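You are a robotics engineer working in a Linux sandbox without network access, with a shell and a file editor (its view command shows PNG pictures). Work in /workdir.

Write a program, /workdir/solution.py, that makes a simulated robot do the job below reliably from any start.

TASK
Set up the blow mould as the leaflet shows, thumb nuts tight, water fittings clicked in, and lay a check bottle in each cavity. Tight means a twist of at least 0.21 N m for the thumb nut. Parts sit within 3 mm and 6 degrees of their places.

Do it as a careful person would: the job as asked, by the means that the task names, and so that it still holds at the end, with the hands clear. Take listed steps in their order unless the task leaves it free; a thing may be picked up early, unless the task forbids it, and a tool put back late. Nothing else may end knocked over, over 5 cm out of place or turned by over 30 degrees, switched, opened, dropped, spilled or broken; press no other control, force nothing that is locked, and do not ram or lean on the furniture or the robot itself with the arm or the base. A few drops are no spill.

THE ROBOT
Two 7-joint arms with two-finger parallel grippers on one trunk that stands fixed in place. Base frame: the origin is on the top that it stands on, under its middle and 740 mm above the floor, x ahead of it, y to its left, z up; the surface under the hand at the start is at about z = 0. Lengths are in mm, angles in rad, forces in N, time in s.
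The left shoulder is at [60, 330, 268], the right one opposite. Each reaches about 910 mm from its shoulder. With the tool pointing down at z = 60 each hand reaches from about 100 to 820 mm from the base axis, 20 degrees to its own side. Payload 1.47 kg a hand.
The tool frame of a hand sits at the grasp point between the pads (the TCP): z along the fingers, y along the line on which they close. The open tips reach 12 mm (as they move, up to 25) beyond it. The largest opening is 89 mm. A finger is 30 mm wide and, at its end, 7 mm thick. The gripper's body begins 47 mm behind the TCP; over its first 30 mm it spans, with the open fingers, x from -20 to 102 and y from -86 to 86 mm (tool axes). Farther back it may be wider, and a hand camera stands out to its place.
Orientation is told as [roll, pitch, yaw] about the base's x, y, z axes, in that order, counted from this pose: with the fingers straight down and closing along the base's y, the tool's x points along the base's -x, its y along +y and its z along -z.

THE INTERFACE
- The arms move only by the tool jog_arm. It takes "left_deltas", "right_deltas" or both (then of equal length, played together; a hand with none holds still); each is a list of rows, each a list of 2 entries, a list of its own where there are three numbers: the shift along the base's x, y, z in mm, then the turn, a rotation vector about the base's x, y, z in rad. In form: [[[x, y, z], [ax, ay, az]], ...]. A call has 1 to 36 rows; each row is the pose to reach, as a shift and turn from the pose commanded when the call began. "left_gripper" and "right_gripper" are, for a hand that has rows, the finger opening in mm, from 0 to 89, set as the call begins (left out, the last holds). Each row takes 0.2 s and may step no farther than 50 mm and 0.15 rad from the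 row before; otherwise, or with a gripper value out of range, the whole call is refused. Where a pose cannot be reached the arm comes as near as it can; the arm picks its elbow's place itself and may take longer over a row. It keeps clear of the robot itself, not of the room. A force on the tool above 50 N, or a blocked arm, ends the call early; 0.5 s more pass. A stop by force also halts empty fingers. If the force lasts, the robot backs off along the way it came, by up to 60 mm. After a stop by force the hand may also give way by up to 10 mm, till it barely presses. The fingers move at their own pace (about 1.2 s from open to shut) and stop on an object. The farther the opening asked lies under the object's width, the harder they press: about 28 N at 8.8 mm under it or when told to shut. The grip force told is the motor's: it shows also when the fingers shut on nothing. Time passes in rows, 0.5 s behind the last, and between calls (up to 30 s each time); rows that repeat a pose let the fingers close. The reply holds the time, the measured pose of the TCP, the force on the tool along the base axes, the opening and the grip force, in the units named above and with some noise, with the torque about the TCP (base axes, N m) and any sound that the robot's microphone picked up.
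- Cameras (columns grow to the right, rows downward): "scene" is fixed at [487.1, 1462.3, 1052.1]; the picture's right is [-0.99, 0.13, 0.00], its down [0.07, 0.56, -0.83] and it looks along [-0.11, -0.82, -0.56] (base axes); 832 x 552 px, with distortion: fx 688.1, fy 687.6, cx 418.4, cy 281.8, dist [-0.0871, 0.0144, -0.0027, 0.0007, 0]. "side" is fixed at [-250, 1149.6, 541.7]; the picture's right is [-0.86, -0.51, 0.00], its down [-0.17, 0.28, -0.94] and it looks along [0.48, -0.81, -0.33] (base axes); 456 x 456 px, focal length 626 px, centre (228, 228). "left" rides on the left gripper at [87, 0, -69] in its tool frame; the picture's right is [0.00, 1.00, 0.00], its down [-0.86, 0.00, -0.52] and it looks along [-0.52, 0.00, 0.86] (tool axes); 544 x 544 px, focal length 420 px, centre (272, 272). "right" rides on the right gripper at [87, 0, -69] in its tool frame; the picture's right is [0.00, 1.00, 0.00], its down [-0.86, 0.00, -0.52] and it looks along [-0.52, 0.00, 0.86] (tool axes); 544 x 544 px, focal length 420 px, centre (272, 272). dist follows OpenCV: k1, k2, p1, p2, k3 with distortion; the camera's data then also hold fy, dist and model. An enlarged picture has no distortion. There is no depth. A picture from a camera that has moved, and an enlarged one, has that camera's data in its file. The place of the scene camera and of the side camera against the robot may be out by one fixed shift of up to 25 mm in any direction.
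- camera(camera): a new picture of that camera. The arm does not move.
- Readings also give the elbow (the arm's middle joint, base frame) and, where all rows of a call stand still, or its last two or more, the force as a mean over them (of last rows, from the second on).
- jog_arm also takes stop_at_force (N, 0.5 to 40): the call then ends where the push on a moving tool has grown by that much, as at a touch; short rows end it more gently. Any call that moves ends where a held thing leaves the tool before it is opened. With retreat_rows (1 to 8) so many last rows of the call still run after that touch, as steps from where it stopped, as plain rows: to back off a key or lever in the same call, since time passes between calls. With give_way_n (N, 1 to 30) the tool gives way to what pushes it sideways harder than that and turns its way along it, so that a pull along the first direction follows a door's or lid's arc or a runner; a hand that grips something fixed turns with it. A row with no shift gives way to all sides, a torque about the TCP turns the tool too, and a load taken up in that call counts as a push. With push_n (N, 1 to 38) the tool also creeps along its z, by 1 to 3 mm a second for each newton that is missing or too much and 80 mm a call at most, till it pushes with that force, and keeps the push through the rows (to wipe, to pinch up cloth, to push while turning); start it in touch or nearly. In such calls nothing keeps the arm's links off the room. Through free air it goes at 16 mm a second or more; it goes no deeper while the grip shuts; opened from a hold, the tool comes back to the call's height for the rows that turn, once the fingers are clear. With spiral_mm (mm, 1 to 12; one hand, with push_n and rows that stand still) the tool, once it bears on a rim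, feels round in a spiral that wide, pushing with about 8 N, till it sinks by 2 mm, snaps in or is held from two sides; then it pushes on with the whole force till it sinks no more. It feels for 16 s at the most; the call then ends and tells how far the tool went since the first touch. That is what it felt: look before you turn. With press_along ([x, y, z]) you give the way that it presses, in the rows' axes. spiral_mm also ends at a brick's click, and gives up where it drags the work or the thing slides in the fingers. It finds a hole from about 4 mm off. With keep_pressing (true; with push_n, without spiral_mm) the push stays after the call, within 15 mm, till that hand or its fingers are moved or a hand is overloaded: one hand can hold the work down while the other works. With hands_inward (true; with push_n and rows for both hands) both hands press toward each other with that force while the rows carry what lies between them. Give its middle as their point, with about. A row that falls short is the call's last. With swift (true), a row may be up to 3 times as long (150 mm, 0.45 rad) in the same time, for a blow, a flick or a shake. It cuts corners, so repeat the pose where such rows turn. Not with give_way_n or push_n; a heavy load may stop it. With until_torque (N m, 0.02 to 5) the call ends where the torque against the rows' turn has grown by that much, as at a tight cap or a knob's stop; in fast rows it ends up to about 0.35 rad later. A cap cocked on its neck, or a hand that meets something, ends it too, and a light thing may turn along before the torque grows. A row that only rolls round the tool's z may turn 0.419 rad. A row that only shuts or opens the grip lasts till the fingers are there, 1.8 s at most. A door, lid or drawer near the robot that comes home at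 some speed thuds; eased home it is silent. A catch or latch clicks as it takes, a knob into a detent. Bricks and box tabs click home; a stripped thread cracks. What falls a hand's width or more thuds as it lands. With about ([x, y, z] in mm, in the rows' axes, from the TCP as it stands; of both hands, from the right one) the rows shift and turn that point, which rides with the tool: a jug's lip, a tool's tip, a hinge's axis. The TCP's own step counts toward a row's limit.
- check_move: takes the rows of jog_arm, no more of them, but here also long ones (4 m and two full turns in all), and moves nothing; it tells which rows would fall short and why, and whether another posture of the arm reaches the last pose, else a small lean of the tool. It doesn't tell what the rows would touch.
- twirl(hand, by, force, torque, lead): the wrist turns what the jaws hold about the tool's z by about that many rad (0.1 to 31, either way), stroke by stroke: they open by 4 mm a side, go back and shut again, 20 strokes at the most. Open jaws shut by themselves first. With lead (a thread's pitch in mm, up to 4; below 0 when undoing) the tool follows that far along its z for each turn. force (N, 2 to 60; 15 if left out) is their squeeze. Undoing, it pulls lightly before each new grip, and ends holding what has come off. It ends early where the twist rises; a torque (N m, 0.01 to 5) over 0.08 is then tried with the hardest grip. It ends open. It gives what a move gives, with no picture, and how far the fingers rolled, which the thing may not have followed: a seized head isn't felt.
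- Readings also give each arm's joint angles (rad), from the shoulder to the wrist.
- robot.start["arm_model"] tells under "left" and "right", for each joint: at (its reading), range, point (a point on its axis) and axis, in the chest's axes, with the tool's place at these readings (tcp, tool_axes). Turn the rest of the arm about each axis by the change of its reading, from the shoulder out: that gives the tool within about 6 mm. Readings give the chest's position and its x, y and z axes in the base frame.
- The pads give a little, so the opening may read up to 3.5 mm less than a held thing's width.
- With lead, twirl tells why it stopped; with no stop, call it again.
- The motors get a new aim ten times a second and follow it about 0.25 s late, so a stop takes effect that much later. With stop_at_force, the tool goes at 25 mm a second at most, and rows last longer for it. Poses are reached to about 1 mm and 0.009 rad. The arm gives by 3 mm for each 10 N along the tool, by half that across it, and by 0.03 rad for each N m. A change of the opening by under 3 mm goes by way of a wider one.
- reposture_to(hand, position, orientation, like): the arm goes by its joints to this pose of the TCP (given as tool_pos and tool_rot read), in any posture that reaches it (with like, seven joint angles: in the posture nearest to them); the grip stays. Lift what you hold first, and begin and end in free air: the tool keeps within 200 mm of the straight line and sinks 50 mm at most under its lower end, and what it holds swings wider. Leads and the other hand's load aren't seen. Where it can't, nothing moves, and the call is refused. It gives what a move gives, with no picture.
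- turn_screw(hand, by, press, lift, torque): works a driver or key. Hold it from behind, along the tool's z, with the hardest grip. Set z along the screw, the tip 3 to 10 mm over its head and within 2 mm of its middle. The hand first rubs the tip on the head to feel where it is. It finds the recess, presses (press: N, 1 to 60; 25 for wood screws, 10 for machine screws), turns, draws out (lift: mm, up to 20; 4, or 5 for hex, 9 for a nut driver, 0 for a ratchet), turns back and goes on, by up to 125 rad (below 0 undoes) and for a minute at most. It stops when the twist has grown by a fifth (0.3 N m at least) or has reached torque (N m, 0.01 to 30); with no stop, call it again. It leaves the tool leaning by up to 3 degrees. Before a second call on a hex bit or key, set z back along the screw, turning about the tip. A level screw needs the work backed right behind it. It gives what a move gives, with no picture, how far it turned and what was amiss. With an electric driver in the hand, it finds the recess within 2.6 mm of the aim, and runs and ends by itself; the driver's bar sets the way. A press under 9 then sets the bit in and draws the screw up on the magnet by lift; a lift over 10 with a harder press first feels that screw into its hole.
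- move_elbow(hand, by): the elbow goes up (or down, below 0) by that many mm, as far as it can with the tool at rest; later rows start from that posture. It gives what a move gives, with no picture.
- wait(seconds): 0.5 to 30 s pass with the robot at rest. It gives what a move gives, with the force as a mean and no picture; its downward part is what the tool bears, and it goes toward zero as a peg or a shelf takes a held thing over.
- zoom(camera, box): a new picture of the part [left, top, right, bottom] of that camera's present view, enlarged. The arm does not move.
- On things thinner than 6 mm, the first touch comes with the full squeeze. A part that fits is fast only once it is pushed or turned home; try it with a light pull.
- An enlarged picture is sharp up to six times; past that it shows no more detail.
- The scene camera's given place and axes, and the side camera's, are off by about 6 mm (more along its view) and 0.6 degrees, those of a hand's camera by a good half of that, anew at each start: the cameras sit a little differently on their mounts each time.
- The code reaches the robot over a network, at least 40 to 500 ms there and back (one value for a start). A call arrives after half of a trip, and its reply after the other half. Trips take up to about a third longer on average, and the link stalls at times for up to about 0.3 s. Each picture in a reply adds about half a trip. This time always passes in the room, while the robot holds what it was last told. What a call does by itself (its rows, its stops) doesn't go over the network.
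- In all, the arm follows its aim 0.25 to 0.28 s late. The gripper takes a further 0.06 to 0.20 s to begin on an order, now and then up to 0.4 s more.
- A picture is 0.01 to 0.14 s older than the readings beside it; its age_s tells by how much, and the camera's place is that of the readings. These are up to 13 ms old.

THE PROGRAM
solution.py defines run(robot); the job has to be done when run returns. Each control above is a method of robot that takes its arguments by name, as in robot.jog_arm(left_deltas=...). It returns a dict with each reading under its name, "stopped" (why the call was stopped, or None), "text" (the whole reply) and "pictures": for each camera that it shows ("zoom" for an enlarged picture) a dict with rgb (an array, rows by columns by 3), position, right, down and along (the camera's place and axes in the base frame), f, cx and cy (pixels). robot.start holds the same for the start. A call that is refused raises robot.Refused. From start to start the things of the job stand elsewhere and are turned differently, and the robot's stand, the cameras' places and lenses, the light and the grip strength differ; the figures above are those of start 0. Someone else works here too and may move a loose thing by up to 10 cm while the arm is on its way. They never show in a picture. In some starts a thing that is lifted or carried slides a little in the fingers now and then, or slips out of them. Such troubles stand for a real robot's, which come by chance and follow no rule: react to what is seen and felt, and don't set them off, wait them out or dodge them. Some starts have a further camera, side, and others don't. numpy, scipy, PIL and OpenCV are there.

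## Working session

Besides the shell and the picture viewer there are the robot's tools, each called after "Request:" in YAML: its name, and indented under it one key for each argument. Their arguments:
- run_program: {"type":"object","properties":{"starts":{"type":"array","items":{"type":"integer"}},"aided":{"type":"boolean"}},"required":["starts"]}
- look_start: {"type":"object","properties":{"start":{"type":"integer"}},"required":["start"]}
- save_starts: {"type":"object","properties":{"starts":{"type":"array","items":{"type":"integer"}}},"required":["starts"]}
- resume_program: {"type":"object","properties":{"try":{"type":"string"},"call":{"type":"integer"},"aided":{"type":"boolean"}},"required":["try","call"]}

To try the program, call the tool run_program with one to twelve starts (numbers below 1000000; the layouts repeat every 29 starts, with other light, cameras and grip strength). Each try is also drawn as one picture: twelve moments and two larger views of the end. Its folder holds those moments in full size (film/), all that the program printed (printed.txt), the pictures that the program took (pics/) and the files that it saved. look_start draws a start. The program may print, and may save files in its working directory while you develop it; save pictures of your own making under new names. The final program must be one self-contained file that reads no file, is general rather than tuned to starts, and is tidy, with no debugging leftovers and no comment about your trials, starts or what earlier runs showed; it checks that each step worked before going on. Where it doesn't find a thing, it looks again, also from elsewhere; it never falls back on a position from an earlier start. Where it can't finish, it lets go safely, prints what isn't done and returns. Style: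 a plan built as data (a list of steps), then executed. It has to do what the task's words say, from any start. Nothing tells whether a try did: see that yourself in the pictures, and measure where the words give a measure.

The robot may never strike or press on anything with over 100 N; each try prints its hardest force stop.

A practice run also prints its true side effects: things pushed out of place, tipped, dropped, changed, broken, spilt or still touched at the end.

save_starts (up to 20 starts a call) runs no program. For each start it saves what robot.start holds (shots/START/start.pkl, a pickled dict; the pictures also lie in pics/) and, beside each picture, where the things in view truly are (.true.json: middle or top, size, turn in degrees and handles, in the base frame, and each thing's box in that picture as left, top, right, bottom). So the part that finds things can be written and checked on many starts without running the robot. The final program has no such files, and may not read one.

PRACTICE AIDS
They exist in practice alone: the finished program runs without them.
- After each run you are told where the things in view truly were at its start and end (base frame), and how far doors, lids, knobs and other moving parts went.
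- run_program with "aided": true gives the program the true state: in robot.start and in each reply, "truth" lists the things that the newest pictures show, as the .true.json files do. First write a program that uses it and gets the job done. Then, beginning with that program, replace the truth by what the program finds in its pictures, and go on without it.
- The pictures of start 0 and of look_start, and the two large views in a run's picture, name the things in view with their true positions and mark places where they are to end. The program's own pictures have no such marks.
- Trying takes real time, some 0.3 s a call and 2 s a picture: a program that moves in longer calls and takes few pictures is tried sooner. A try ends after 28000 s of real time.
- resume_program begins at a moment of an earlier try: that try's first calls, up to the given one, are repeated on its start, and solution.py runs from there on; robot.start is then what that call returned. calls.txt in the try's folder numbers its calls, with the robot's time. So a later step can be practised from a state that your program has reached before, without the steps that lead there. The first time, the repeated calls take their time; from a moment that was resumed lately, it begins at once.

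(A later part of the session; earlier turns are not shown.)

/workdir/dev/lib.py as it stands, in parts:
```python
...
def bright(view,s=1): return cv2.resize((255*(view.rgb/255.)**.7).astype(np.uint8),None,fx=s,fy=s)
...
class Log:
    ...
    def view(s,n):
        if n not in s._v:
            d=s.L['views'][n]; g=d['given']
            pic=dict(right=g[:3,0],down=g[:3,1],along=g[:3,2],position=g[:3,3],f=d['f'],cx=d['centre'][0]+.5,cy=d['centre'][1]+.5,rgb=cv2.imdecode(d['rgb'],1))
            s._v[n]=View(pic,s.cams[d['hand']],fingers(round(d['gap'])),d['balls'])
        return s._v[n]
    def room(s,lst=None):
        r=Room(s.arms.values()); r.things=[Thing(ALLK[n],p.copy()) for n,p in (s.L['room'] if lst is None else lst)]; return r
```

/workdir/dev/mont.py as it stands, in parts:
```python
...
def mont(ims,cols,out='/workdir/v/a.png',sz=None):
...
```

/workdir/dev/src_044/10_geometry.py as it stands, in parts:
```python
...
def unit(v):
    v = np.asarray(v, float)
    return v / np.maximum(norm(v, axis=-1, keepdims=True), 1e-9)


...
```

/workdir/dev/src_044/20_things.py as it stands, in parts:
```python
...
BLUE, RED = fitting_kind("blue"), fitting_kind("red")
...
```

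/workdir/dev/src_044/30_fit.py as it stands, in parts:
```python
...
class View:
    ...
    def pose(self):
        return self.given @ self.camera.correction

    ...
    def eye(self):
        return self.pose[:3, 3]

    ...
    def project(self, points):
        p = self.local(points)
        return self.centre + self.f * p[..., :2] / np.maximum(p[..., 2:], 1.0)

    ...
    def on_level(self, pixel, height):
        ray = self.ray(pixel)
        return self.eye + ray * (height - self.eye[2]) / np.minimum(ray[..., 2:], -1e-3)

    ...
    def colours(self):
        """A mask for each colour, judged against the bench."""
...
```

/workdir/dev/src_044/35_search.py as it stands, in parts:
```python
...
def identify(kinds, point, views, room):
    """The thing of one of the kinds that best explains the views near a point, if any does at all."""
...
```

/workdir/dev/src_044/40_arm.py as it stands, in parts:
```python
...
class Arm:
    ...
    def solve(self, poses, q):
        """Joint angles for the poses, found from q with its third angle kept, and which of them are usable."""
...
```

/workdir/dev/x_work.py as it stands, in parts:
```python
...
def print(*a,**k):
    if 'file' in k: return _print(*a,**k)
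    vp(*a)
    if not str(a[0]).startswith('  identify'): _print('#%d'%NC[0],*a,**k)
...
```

View /workdir/v/a.png

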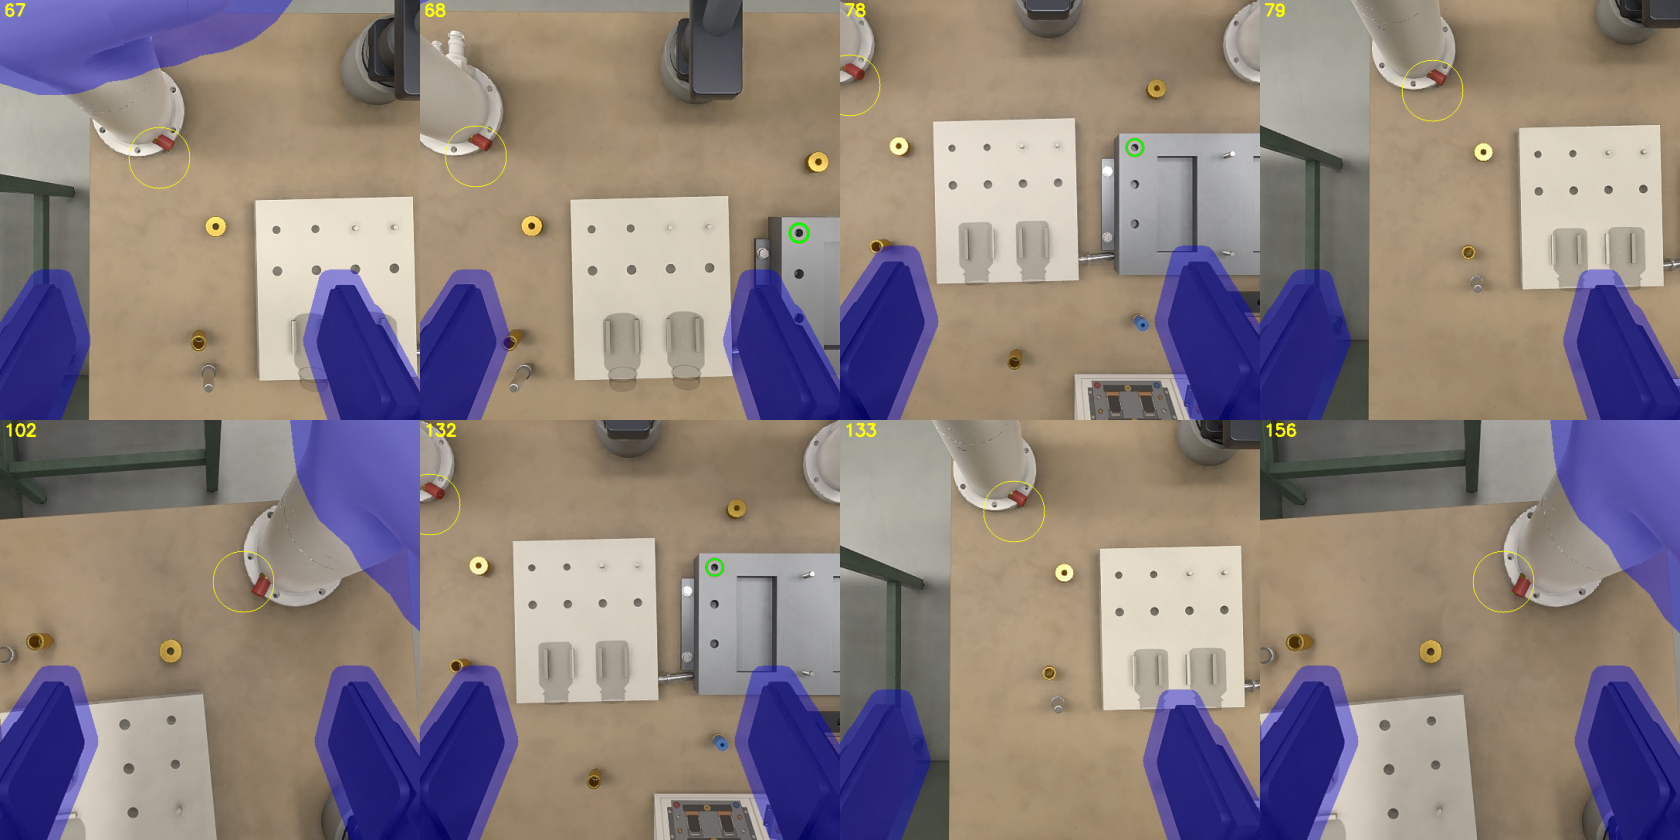

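```bash
cd /workdir; sed -n 175,262p dev/src/35_search.py; cat > /tmp/a.py <<'E'
exec(open('/workdir/dev/lib.py').read())
L=Log('044_start105'); I=L.L['ident']; room=L.room(I[27]['room']); A=[];B=[]; ims=[]
for n in (67,68,79,102,156):
    v=L.view(n); u0=v.project(np.array([115,-300,9.])); ys,xs=np.nonzero(v.colours['red']); k=norm(np.c_[xs,ys]-u0,axis=1)<45; px=np.array([xs[k].mean(),ys[k].mean()])
    d=unit(v.on_level(px[None],0)[0]-v.eye); P=np.eye(3)-np.outer(d,d); A.append(P); B.append(P@v.eye)
    x,y=px.astype(int); ims.append(cv2.resize(cv2.copyMakeBorder(bright(v),40,40,40,40,0)[y:y+80,x:x+80],(320,320),interpolation=cv2.INTER_CUBIC))
p=np.linalg.solve(sum(A),sum(B)); print(p,norm(p[:2]-(60,-330)))
t=identify([RED],p,[L.view(n) for n in (67,102,79)],room); print(t and (t.middle,t.pose[:3,2],t.merit))
mont(ims,5)
E
python3 /tmp/a.py
```

```text
def attitudes(kind, usual):
    """Turns in which a kind may lie: as it usually rests, or any."""
    if usual:
        ups, yaws = kind.rests[:1], circle(1 if kind.is_round and kind.rests[0] @ Z else 36)
    elif kind.is_round:
        return turn([swing(Z, axis) for axis in sphere(400)])
    else:
        ups, yaws = [*np.eye(3), *-np.eye(3), *sphere(140)], circle(30)
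    return np.array([turn(Z * yaw) @ turn(swing(up, Z)) for up in ups for yaw in yaws])


def merit(thing, views, room):
    """How well a thing explains the views, from about 0 to 1."""
    others = room.besides(thing)
    if any(other.kind is thing.kind and norm(other.middle - thing.middle) < 9 for other in others):
        return 0.0
    if thing.kind is BOTTLE and any(norm(apply(body.pose, Z * INSERT_HEIGHT) - thing.middle) < 14
                                    for body in room.all_of(BODY) if body.placed):
        return 0.0      # an empty cavity has the same outline
    edges = agreement(thing.shape, thing.pose, views, others)
    inside, spill = [], []
    for view in views:
        colour, body = view.colours[thing.kind.colour], view.silhouette([thing])
        free = ~view.silhouette([*others, *view.screens], 1)
        rim = view.silhouette([thing], 6) & ~view.silhouette([thing], 2) & free
        inside.append(colour[body].sum() / (body.sum() + 1))
        spill.append((view.colours["grey"] if thing.kind is BOTTLE else colour)[rim].sum() / (rim.sum() + 500))
    gap = room.touch(thing)
    unreal = 0.04 * max(0, gap - 1.5) + 0.09 * max(0, -gap - 1.5)
    return edges - max(0, 0.35 - np.mean(inside)) - 0.5 * np.mean(spill) - unreal


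def settle(thing, views, room):
    """Set a thing that is nearly level exactly so, on what it rests on."""
    up = thing.pose[:3, :3] @ thing.kind.rests[0]
    if angle(up, Z) < 0.07:
        thing.pose = turned(thing.pose, swing(up, Z), thing.middle)
        standing = shifted(thing.pose, Z * room.lift_to_stand(thing))
        thing.pose = refine(thing.shape, standing, views, ON_LEVEL, room.besides(thing), (1.6, 1.0, 0.6, 0.4))


def polish(thing, views, room):
    """Refit a thing from nearby poses, as its fit may have caught on a highlight or a shadow."""
    for jolt in np.random.default_rng(0).normal(size=(16, 6)) * np.repeat((2.2, 0.08), 3):
        pose = shifted(turned(thing.pose, jolt[3:], thing.middle), jolt[:3])
        rival = Thing(thing.kind, refine(thing.shape, pose, views, ANYHOW, room.things, (2.2, 1.3, 0.7, 0.4)))
        rival.merit = merit(rival, views, room)
        if rival.merit > thing.merit:
            thing.pose, thing.merit = rival.pose, rival.merit


def identify(kinds, point, views, room):
    """The thing of one of the kinds that best explains the views near a point, if any does at all."""
    found = []
    for usual in (True, False):
        for kind in kinds:
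            pitch, reach = match_pitch(kind.shape), 14 + 0.5 * kind.shape.radius
            spots = point + grid(*[np.arange(-reach, reach, 1.3 * pitch)] * 3)
            spots = spots[(spots[:, 2] > 3) & (room.distance(spots, reach=99) < kind.shape.radius + 2)]
            for pose in guesses(kind, attitudes(kind, usual), spots, views, 2 if usual else 6) if len(spots) else ():
                reaches = np.geomspace(2 * pitch, 0.5, 5)
                found.append(Thing(kind, refine(kind.shape, pose, views, ANYHOW, room.things, reaches), tuple(views)))
                found[-1].merit = merit(found[-1], views, room)
        found = sorted(found, key=lambda thing: -thing.merit)[:3]
        if found and found[0].merit > CERTAIN:
            break
    else:
        for thing in found:
            if thing.merit > DOUBTFUL - 0.08:
                polish(thing, views, room)
    best = max(found, key=lambda thing: thing.merit, default=None)
    if best is None or best.merit < DOUBTFUL:
        return None
    settle(best, views, room)
    return best


def bottle_leads(view, room, bench):
    """The lying bottles that a wide picture may show. Being clear, they are told by their outline alone."""
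    spots = grid(steps(*bench[:, 0], 4), steps(*bench[:, 1], 4), BOTTLE_RADIUS + np.array([0, TRAY_TOP, MOULD_TOP]))
    spots = spots[view.holds(view.project(spots))]
    spots = spots[abs(room.distance(spots, room.all_of(LEAFLET), 40) - BOTTLE_RADIUS) < 6]
    spots = spots[view.sees(spots, room.all_of(LEAFLET, ARM_COLUMN, POLE))]
    tiles = spots // (120, 120, 50)
    for tile in np.unique(tiles, axis=0):
        pose = guesses(BOTTLE, attitudes(BOTTLE, True), spots[(tiles == tile).all(1)], [view], 1)[0]
        lead = Thing(BOTTLE, refine(BOTTLE.shape, pose, [view], ON_LEVEL, room.things, (5, 3, 1.5)))
[ 104.55 -292.36    8.84] 58.321618974017206
None
```

View /workdir/v/a.png

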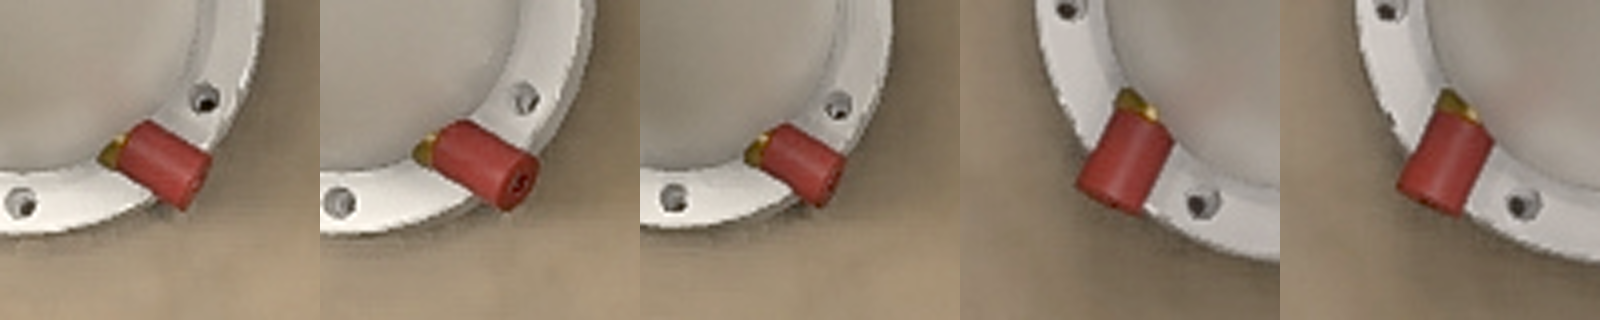

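```bash
cd /workdir; ls; ls dev dev/src; wc -l dev/src/*.py; cat dev/build.py
```

```text
__pycache__
dev
pics
runs
shots
solution.py
start0
v
dev:
ba.py
base.py
build.py
ed.py
gt.py
kin.py
lib.py
m1.py
m2.py
m3.py
m4.py
measure.py
mont.py
ortho.py
plot.py
src
src_023
src_028
src_029
src_034
src_035
src_035b
src_036
src_039
src_044
t_arm.py
t_as2.py
t_as3.py
t_as4.py
t_as5.py
t_aside.py
t_col.py
t_dim.py
t_drop.py
t_dshow.py
t_g2.py
t_grasp.py
t_id.py
t_leaf.py
t_plan.py
t_poke.py
t_probe.py
t_probe2.py
t_ray.py
t_reg.py
t_route.py
t_self.py
t_show.py
t_tidy.py
t_tmp.py
t_tmp2.py
t_tmp3.py
t_tmp4.py
t_top.py
t_unex.py
t_v.py
truth.py
x_drop.py
x_log.py
x_poke.py
x_poke_setup.py
x_probe.py
x_probe2.py
x_self.py
x_survey.py
x_t.py
x_work.py

dev/src:
10_geometry.py
20_things.py
30_fit.py
35_search.py
40_arm.py
50_rig.py
60_look.py
70_grasp.py
80_work.py
90_plan.py
95_run.py
   243 dev/src/10_geometry.py
   141 dev/src/20_things.py
   230 dev/src/30_fit.py
   265 dev/src/35_search.py
   139 dev/src/40_arm.py
   347 dev/src/50_rig.py
   309 dev/src/60_look.py
   245 dev/src/70_grasp.py
   351 dev/src/80_work.py
    43 dev/src/90_plan.py
    15 dev/src/95_run.py
  2328 total
import glob,sys
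def source(): return '\n\n'.join(open(f).read().rstrip('\n')+'\n' for f in sorted(glob.glob('/workdir/dev/src/*.py')))
if __name__=='__main__':
    s=source()
    if len(sys.argv)>1: s+="\nexec(open('/workdir/dev/%s').read())\n"%sys.argv[1]
    import re
    for _ in range(3): s=re.sub(r"^exec\(open\('(/workdir/dev/\w+\.py)'\)\.read\(\)\)",lambda m:open(m[1]).read(),s,flags=re.M)
    open('/workdir/solution.py','w').write(s); print(len(s.split('\n')),'lines')
```

```bash
cd /workdir; cat dev/src/10_geometry.py dev/src/20_things.py
```

```text
"""Set up the blow mould as its leaflet shows. Lengths in mm, angles in rad, forces in N.

The hand cameras are calibrated on the mould. Every thing is then found by fitting the edges of
its model to pictures, and the same models keep the hands clear of the room. PLAN, at the end,
lists the steps.
"""
import contextlib
import functools
import itertools
import warnings
from collections import namedtuple
from dataclasses import dataclass

import cv2
import numpy as np
from numpy.lib.stride_tricks import sliding_window_view
from numpy.linalg import inv, norm
from scipy.optimize import least_squares
from scipy.spatial.transform import Rotation

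X, Y, Z = np.eye(3)
HANDS = ("left", "right")
warnings.filterwarnings("ignore", "Gimbal lock")    # a level hand has many sets of angles, and any will do


class Trouble(Exception):
    """Something did not go as it should."""


class Refusal(Trouble):
    """The robot refused a call, and did not move."""


# ---------------------------------------------------------------- poses

def turn(rotvec):
    return Rotation.from_rotvec(rotvec).as_matrix()


def rotvec(matrix):
    return Rotation.from_matrix(matrix).as_rotvec()


def frame(origin=(0, 0, 0), axes=np.eye(3)):
    pose = np.eye(4)
    pose[:3, :3], pose[:3, 3] = axes, origin
    return pose


def apply(pose, points):
    """Points moved by a pose, or by each of a stack of poses."""
    moved = np.asarray(points, float) @ np.swapaxes(pose[..., :3, :3], -1, -2)
    return moved + (pose[:3, 3] if pose.ndim == 2 else pose[..., None, :3, 3])


def shifted(pose, by):
    pose = pose.copy()
    pose[..., :3, 3] += by
    return pose


def trail(pose, way, lengths):
    """A stack of copies of a pose, shifted along a direction by each of the lengths."""
    return shifted(np.tile(pose, (len(lengths), 1, 1)), np.outer(lengths, way))


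def turned(pose, by, about):
    spin = turn(by)
    return frame(about + spin @ (pose[:3, 3] - about), spin @ pose[:3, :3])


def between(a, b, share=0.5):
    spin = rotvec(b[:3, :3] @ a[:3, :3].T)
    return shifted(turned(a, share * spin, a[:3, 3]), share * (b - a)[:3, 3])


def unit(v):
    v = np.asarray(v, float)
    return v / np.maximum(norm(v, axis=-1, keepdims=True), 1e-9)


def angle(a, b):
    return float(np.arccos(np.clip(unit(a) @ unit(b), -1, 1)))


def swing(a, b):
    """The shortest rotation vector that takes direction a to direction b."""
    axis = np.cross(a, b)
    if norm(axis) < 1e-9:
        axis = np.cross(a, X if abs(a[0]) < 0.9 else Y)
    return unit(axis) * angle(a, b)


def grid(xs, ys, zs):
    return np.stack(np.meshgrid(xs, ys, zs, indexing="ij"), -1).reshape(-1, 3).astype(float)


def steps(low, high, pitch):
    return np.linspace(low, high, int(np.ceil((high - low) / pitch)) + 1)


def sphere(count):
    """Evenly spread directions."""
    k = np.arange(count)
    z, t = 1 - (2 * k + 1) / count, k * np.pi * (3 - np.sqrt(5))
    return np.column_stack([np.sqrt(1 - z ** 2) * np.cos(t), np.sqrt(1 - z ** 2) * np.sin(t), z])


def circle(count):
    return (np.arange(count) + 0.5) * 2 * np.pi / count


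# ---------------------------------------------------------------- shapes

def line(a, b, pitch):
    """Points along a straight edge, each followed by its direction."""
    a, b = np.asarray(a, float), np.asarray(b, float)
    count = max(1, round(norm(b - a) / pitch))
    points = a + np.outer((np.arange(count) + 0.5) / count, b - a)
    return np.hstack([points, np.tile(unit(b - a), (count, 1))])


def ring(centre, radius, pitch, u=X, v=Y):
    t = circle(max(12, round(2 * np.pi * radius / pitch)))[:, None]
    return np.hstack([centre + radius * (np.cos(t) * u + np.sin(t) * v), np.cos(t) * v - np.sin(t) * u])


class Box:
    def __init__(self, xs, ys, zs):
        self.low, self.high = np.sort([xs, ys, zs]).T.astype(float)
        self.corners = grid(xs, ys, zs)

    def distance(self, points):
        over = np.maximum(self.low - points, points - self.high)
        a, b, c = over[..., 0], over[..., 1], over[..., 2]
        outside = np.sqrt(np.maximum(a, 0) ** 2 + np.maximum(b, 0) ** 2 + np.maximum(c, 0) ** 2)
        return outside + np.minimum(np.maximum(np.maximum(a, b), c), 0)

    def edges(self, pitch):
        return [line(a, b, pitch) for a, b in itertools.combinations(self.corners, 2) if (a != b).sum() == 1]

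    def limbs(self, eye, pitch):
        return []

    def skin(self, pitch):
        points = grid(*(steps(a, b, pitch) for a, b in zip(self.low, self.high)))
        return points[self.distance(points) > -1e-6]


class Cone:
    """A cylinder or truncated cone from height h0 (radius r0) to h1 (radius r1) along an axis."""

    def __init__(self, h0, h1, r0, r1=None, at=(0, 0, 0), axis=Z):
        self.h0, self.h1, self.r0, self.r1 = h0, h1, r0, r0 if r1 is None else r1
        self.at, self.axis, self.u, self.v = np.asarray(at, float), axis, np.roll(axis, 1), np.roll(axis, 2)
        self.ends = [(self.at + self.h0 * axis, self.r0), (self.at + self.h1 * axis, self.r1)]
        self.corners = np.vstack(self.edges(2.5))[:, :3]

    def distance(self, points):
        d = points - self.at
        h = d @ self.axis
        radial = np.hypot(d @ self.u, d @ self.v) - np.interp(h, (self.h0, self.h1), (self.r0, self.r1))
        axial = np.maximum(self.h0 - h, h - self.h1)
        return np.hypot(np.maximum(radial, 0), np.maximum(axial, 0)) + np.minimum(np.maximum(radial, axial), 0)

    def edges(self, pitch):
        return [ring(centre, radius, pitch, self.u, self.v) for centre, radius in self.ends]

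    def limbs(self, eye, pitch):
        """The two lines along which the mantle turns away from the eye."""
        d = eye - self.at
        radius = self.r0 + (self.r1 - self.r0) * (d @ self.axis - self.h0) / (self.h1 - self.h0)
        off_axis = np.hypot(d @ self.u, d @ self.v)
        if abs(radius) >= off_axis:
            return []
        middle, half = np.arctan2(d @ self.v, d @ self.u), np.arccos(radius / off_axis)
        ways = [np.cos(t) * self.u + np.sin(t) * self.v for t in (middle - half, middle + half)]
        return [line(*(centre + r * way for centre, r in self.ends), pitch) for way in ways]

    def skin(self, pitch):
        heights = steps(self.h0, self.h1, pitch)
        radii = np.interp(heights, (self.h0, self.h1), (self.r0, self.r1))
        return np.vstack([ring(self.at + h * self.axis, r, pitch, self.u, self.v)[:, :3]
                          for h, r in zip(heights, radii)])


def lathe(profile, **where):
    """Cones through the (height, radius) points of a profile."""
    return [Cone(h0, h1, r0, r1, **where) for (h0, r0), (h1, r1) in zip(profile, profile[1:]) if h1 > h0]


class Shape:
    """Solids less hollows, with the edges that a camera can see of them."""

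    def __init__(self, solids, hollows=(), marks=(), pitch=2.0, clear=False):
        self.solids, self.hollows, self.pitch, self.clear = solids, hollows, pitch, clear
        self.corners = np.vstack([s.corners for s in solids])
        self.low, self.high = self.corners.min(0), self.corners.max(0)
        self.middle = (self.low + self.high) / 2
        self.radius = norm(self.corners - self.middle, axis=1).max()
        edges = np.vstack([e for piece in (*solids, *hollows) for e in piece.edges(pitch)])
        edges = edges[np.unique(edges[:, :3].round(2), axis=0, return_index=True)[1]]
        self.creases = np.vstack([edges[self.is_crease(edges)], *marks])
        self.skin = np.vstack([s.skin(max(3.0, 1.5 * pitch)) for s in solids])
        self.skin = self.skin[self.distance(self.skin) < 0.05]

    def bulk_distance(self, points):
        return np.minimum.reduce([s.distance(points) for s in self.solids])

    def distance(self, points):
        d = self.bulk_distance(points)
        for hollow in self.hollows:
            d = np.maximum(d, -hollow.distance(points))
        return d

    def is_crease(self, edges):
        u = unit(np.cross(edges[:, 3:], (0.31, 0.53, 0.79)))[:, None]
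        v, t = np.cross(edges[:, None, 3:], u), circle(48)[:, None]
        filled = (self.distance(edges[:, None, :3] + 0.15 * (np.cos(t) * u + np.sin(t) * v)) < 0).mean(1)
        return (abs(filled - 0.5) > 0.08) & (abs(filled - 0.5) < 0.45)

    def hides(self, points, eye):
        """Which points the shape hides from the eye, all in its own frame."""
        ways = unit(eye - points)
        nearest = ((self.middle - points) * ways).sum(1)
        near = norm(points + nearest[:, None] * ways - self.middle, axis=1) < self.radius + 0.1
        hidden = np.zeros(len(points), bool)
        along = np.maximum(0.4, nearest - self.radius)
        end = np.minimum(nearest + self.radius, norm(eye - points, axis=1))
        active = np.flatnonzero(near & (along < end))
        while len(active):
            d = self.distance(points[active] + along[active, None] * ways[active])
            hidden[active] = d < -0.02
            along[active] += np.maximum(d, np.minimum(0.6 * along[active], 2.5))
            active = active[~hidden[active] & (along[active] < end[active])]
        return hidden

    def outline(self, eye):
        """The edge points, with their directions, that an eye in the shape's frame sees."""
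        edges = np.vstack([self.creases, *(e for s in self.solids for e in s.limbs(eye, self.pitch))])
        if self.clear:
            edges = edges[~self.hides(edges[:, :3], 2 * edges[:, :3] - eye)]
        return edges[~self.hides(edges[:, :3], eye)]
# ---------------------------------------------------------------- the things of the job

SIDES = (1, -1)
MOULD_TOP, POCKET_FLOOR, POCKET_END, POCKET_Y = 40.0, 24.6, 68.1, 67.9
STUD_X, STUD_TOP, PORT_X, GUIDE_X, HOLE_Y = 68.1, 58.2, -80.0, 28.0, 128.0
INSERT_HEIGHT, INSERT_WIDTH, STEP_HEIGHT = 38.0, 55.9, 15.5
TRAY_TOP, BOTTLE_RADIUS = 18.0, 23.2

# A way to take hold: the jaws' closing axis, the width, and points that lie midway between the faces.
Hold = namedtuple("Hold", "axis width patch")


@dataclass(eq=False)
class Kind:
    name: str
    shape: Shape
    colour: str = "grey"
    count: int = 1
    holds: tuple = ()
    likes: tuple = (np.eye(4),)     # the turns that leave it looking the same
    rests: tuple = ()               # its directions that may point up where it is let go, the usual one first
    is_round: bool = False
    berth: float = 0.0              # the room to leave around it


@dataclass(eq=False)
class Thing:
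    kind: Kind
    pose: np.ndarray
    views: tuple = ()
    merit: float = 0.0
    placed: bool = False
    rechecked: bool = False     # it was doubted once, and then found in the same place

    @property
    def shape(self):
        return self.kind.shape

    @property
    def middle(self):
        return apply(self.pose, self.shape.middle)

    @property
    def is_level(self):
        """Whether it rests in its usual way."""
        return abs((self.pose[:3, :3] @ self.kind.rests[0])[2] - 1) < 0.003


def bore(low, high, radius, **where):
    """A hole with a rim at each end."""
    return [Cone(low, high, radius, **where), Cone(low - 0.3, high + 0.3, radius, **where)]


def insert_kind(name, colour, block, step, cavity, flat_ends):
    sides, length = (-INSERT_WIDTH / 2, INSERT_WIDTH / 2), 2 * max(map(abs, block))
    pieces = [(xs, height) for xs, height in ((block, INSERT_HEIGHT), (step, STEP_HEIGHT)) if xs]
    solids = [Box(xs, sides, (0, height)) for xs, height in pieces]
    where = dict(at=Z * INSERT_HEIGHT, axis=X)
    mouths = [Cone(x - 0.3, x + 0.3, r, **where) for x, r in cavity if x in block]
    lips = [line((a, s * r, INSERT_HEIGHT), (b, s * q, INSERT_HEIGHT), 2)
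            for (a, r), (b, q) in zip(cavity, cavity[1:]) for s in SIDES]
    across = np.vstack([grid(steps(*xs, 2), [0], steps(0, height, 2)) for xs, height in pieces])
    along = grid([0], steps(*sides, 2), steps(0, STEP_HEIGHT - 1, 2))
    holds = tuple(hold for s in SIDES for hold in (Hold(s * Y, INSERT_WIDTH, across), Hold(s * X, length, along)))
    likes = (np.eye(4),) if step else (np.eye(4), frame(axes=turn(Z * np.pi)))
    return Kind(name, Shape(solids, lathe(cavity, **where) + mouths, lips), colour, 2, holds, likes,
                (Z, *(-end for end in flat_ends), -Z))


def round_kind(name, colour, count, profile, hollows, gripped, rests, **looks):
    """A kind that is turned about its z axis. gripped gives the width of each stretch by which it may be held."""
    holds = tuple(Hold(Y, width, grid([0], [0], steps(*stretch, 1))) for stretch, width in gripped.items())
    length, end = profile[-1][0], min(profile[0][1], profile[-1][1])
    if length < 60:
        holds += (Hold(Z, length, np.vstack([ring(Z * length / 2, r, 1)[:, :3] for r in (end / 3, end)])),)
    likes = tuple(frame(axes=turn(Z * t)) for t in np.arange(24) * np.pi / 12)
    return Kind(name, Shape(lathe(profile), hollows, **{"pitch": 1.0, **looks}), colour, count, holds, likes,
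                rests, True)


def fitting_kind(colour):
    profile = [(0, 3.8), (0.9, 4.7), (11, 4.7), (11, 8.87), (16, 8.87), (16, 8.45), (35.9, 8.45)]
    return round_kind(f"{colour} water fitting", colour, 1, profile, bore(20, 35.9, 2.9),
                      {(17, 35): 17.0, (1, 10): 9.4}, (Z, X))


def mould_shape():
    solids = [Box((-100, 100), (-150, 150), (0, MOULD_TOP)), Box((-70, 70), (-170, 170), (0, 8))]
    hollows, marks = [], []
    for s in SIDES:
        solids += lathe([(MOULD_TOP, 3.8), (STUD_TOP - 1.7, 3.8), (STUD_TOP, 2.9)], at=(s * STUD_X, 0, 0))
        solids += [Cone(8, 12.5, 7.3, at=(x, s * 161, 0)) for x in (-50, 50)]
        across = (s * POCKET_Y - 28.5, s * POCKET_Y + 28.5)
        hollows += [Box((-POCKET_END, POCKET_END), across, (POCKET_FLOOR, z)) for z in (MOULD_TOP, MOULD_TOP + 1)]
        for x, radius in ((GUIDE_X, 6.1), (-GUIDE_X, 6.1), (PORT_X, 5.1)):
            hollows += bore(25, MOULD_TOP, radius, at=(x, s * HOLE_Y, 0))
        marks += [ring(np.array([PORT_X, s * HOLE_Y, MOULD_TOP]), radius, 2) for radius in (9.5, 13.8)]
    return Shape(solids, hollows, marks, pitch=3.0)


def tray_shape():
    solids = [Box((-120, 120), (-105, 105), (0, TRAY_TOP))]
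    solids += [Box((40, 84), (y - 2.6, y + 2.6), (TRAY_TOP, 24.5)) for y in (-59, -21, 21, 59)]
    solids += [Cone(TRAY_TOP, 26, 2.7, at=(-80, y, 0)) for y in (26, 78)]
    holes = [(-24.5, y, 6.2) for y in (-78, -26, 26, 78)] + [(-80, y, 5.2) for y in (-78, -26)]
    return Shape(solids, [c for x, y, r in holes for c in bore(6, TRAY_TOP, r, at=(x, y, 0))], pitch=3.0)


BASE = insert_kind("base insert", "orange", (-2.86, 18.85), (-18.85, -2.86),
                   [(10.7, 0), (10.7, 19.5), (15.3, 24), (18.85, 24)], [X])
NECK = insert_kind("neck insert", "grey", (-23.35, 7.4), (7.4, 23.35),
                   [(-23.35, 24.3), (-14.9, 17), (4.25, 17), (4.25, 10.9), (7.4, 10.9)], [-X])
BODY = insert_kind("body insert", "grey", (-24.9, 24.9), None, [(-24.9, 23.9), (24.9, 23.9)], [X, -X])
BAR = Kind("clamp bar", Shape([Box((-15, 15), (-105, 105), (-4, 4))], bore(-4, 4, 4.9),
                              [ring(Z * z, 4.9, 0.6) for z in (-4, 4)], pitch=3.0), "grey", 2,
           tuple(Hold(X, 30.0, grid([0], y + steps(-16, 16, 2), steps(-4, 4, 1))) for y in (0, 30)),
           tuple(frame(axes=turn(axis * np.pi)) for axis in (0 * Z, X, Y, Z)), (Z, -Z))
NUT = round_kind("thumb nut", "brass", 2, [(0, 8), (4, 8), (4, 13.7), (14, 13.7)], bore(0, 14, 4.4),
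                 {(4, 14): 27.4}, (Z, unit(Z + X), X, -Z))
PIN = round_kind("guide pin", "grey", 2, [(0, 4.8), (1, 5.8), (12.8, 5.8), (12.8, 9.9), (16.8, 9.9), (16.8, 6.95),
                                          (51.5, 6.95), (55.2, 4.7)], [], {(18, 51): 14.0, (1, 12): 11.6}, (Z, X),
                 marks=[ring(Z * 55.2, 4.7, 0.5)])
BUSH = round_kind("guide bush", "brass", 2, [(0, 4.8), (1.1, 5.85), (12.9, 5.85), (12.9, 9.9), (34.9, 9.9)],
                  bore(15, 34.9, 7.25), {(13, 35): 20.0, (1, 12): 11.7}, (Z, X))
BLUE, RED = fitting_kind("blue"), fitting_kind("red")
BOTTLE = round_kind("check bottle", "clear", 2, [(0, 19), (4.6, 23.2), (58.9, 23.2), (65.5, 16.6), (84.5, 16.6)], [],
                    {(15, 55): 46.7, (71, 84): 35.0}, (X,), pitch=2.0, clear=True)
INSERTS = (BASE, NECK, BODY)
SMALL_KINDS = (*INSERTS, NUT, PIN, BUSH, BLUE, RED, BOTTLE)

MOULD = Kind("mould", mould_shape())
TRAY = Kind("tray", tray_shape())
BAR_REST = Kind("bar rest", Shape([Box((-55, 55), (s * 65, s * 75), (0, 12)) for s in SIDES]
                                  + [Box((-5.5, 5.5), (-65, 65), (0, 5))], pitch=3.0))
LEAFLET = Kind("leaflet", Shape([Box((0, 3), (-210, 210), (0, 300))], pitch=8.0), berth=4)
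LEAFLET_LEAN = turn(Y * np.radians(30))
ARM_COLUMN = Kind("arm column", Shape([Cone(0, 9, 63), Cone(9, 268, 46), Box((-112, -40), (-26, 26), (12, 56))],
                                      pitch=8.0), berth=4)
POLE = Kind("camera pole", Shape([Cone(0, 55, 49), Cone(55, 90, 36), Box((-130, 66), (-32, 32), (85, 110)),
                                  Box((-75, 20), (-20, 20), (110, 350)), Box((-170, -25), (-20, 20), (350, 900))],
                                 pitch=8.0), berth=9)
```

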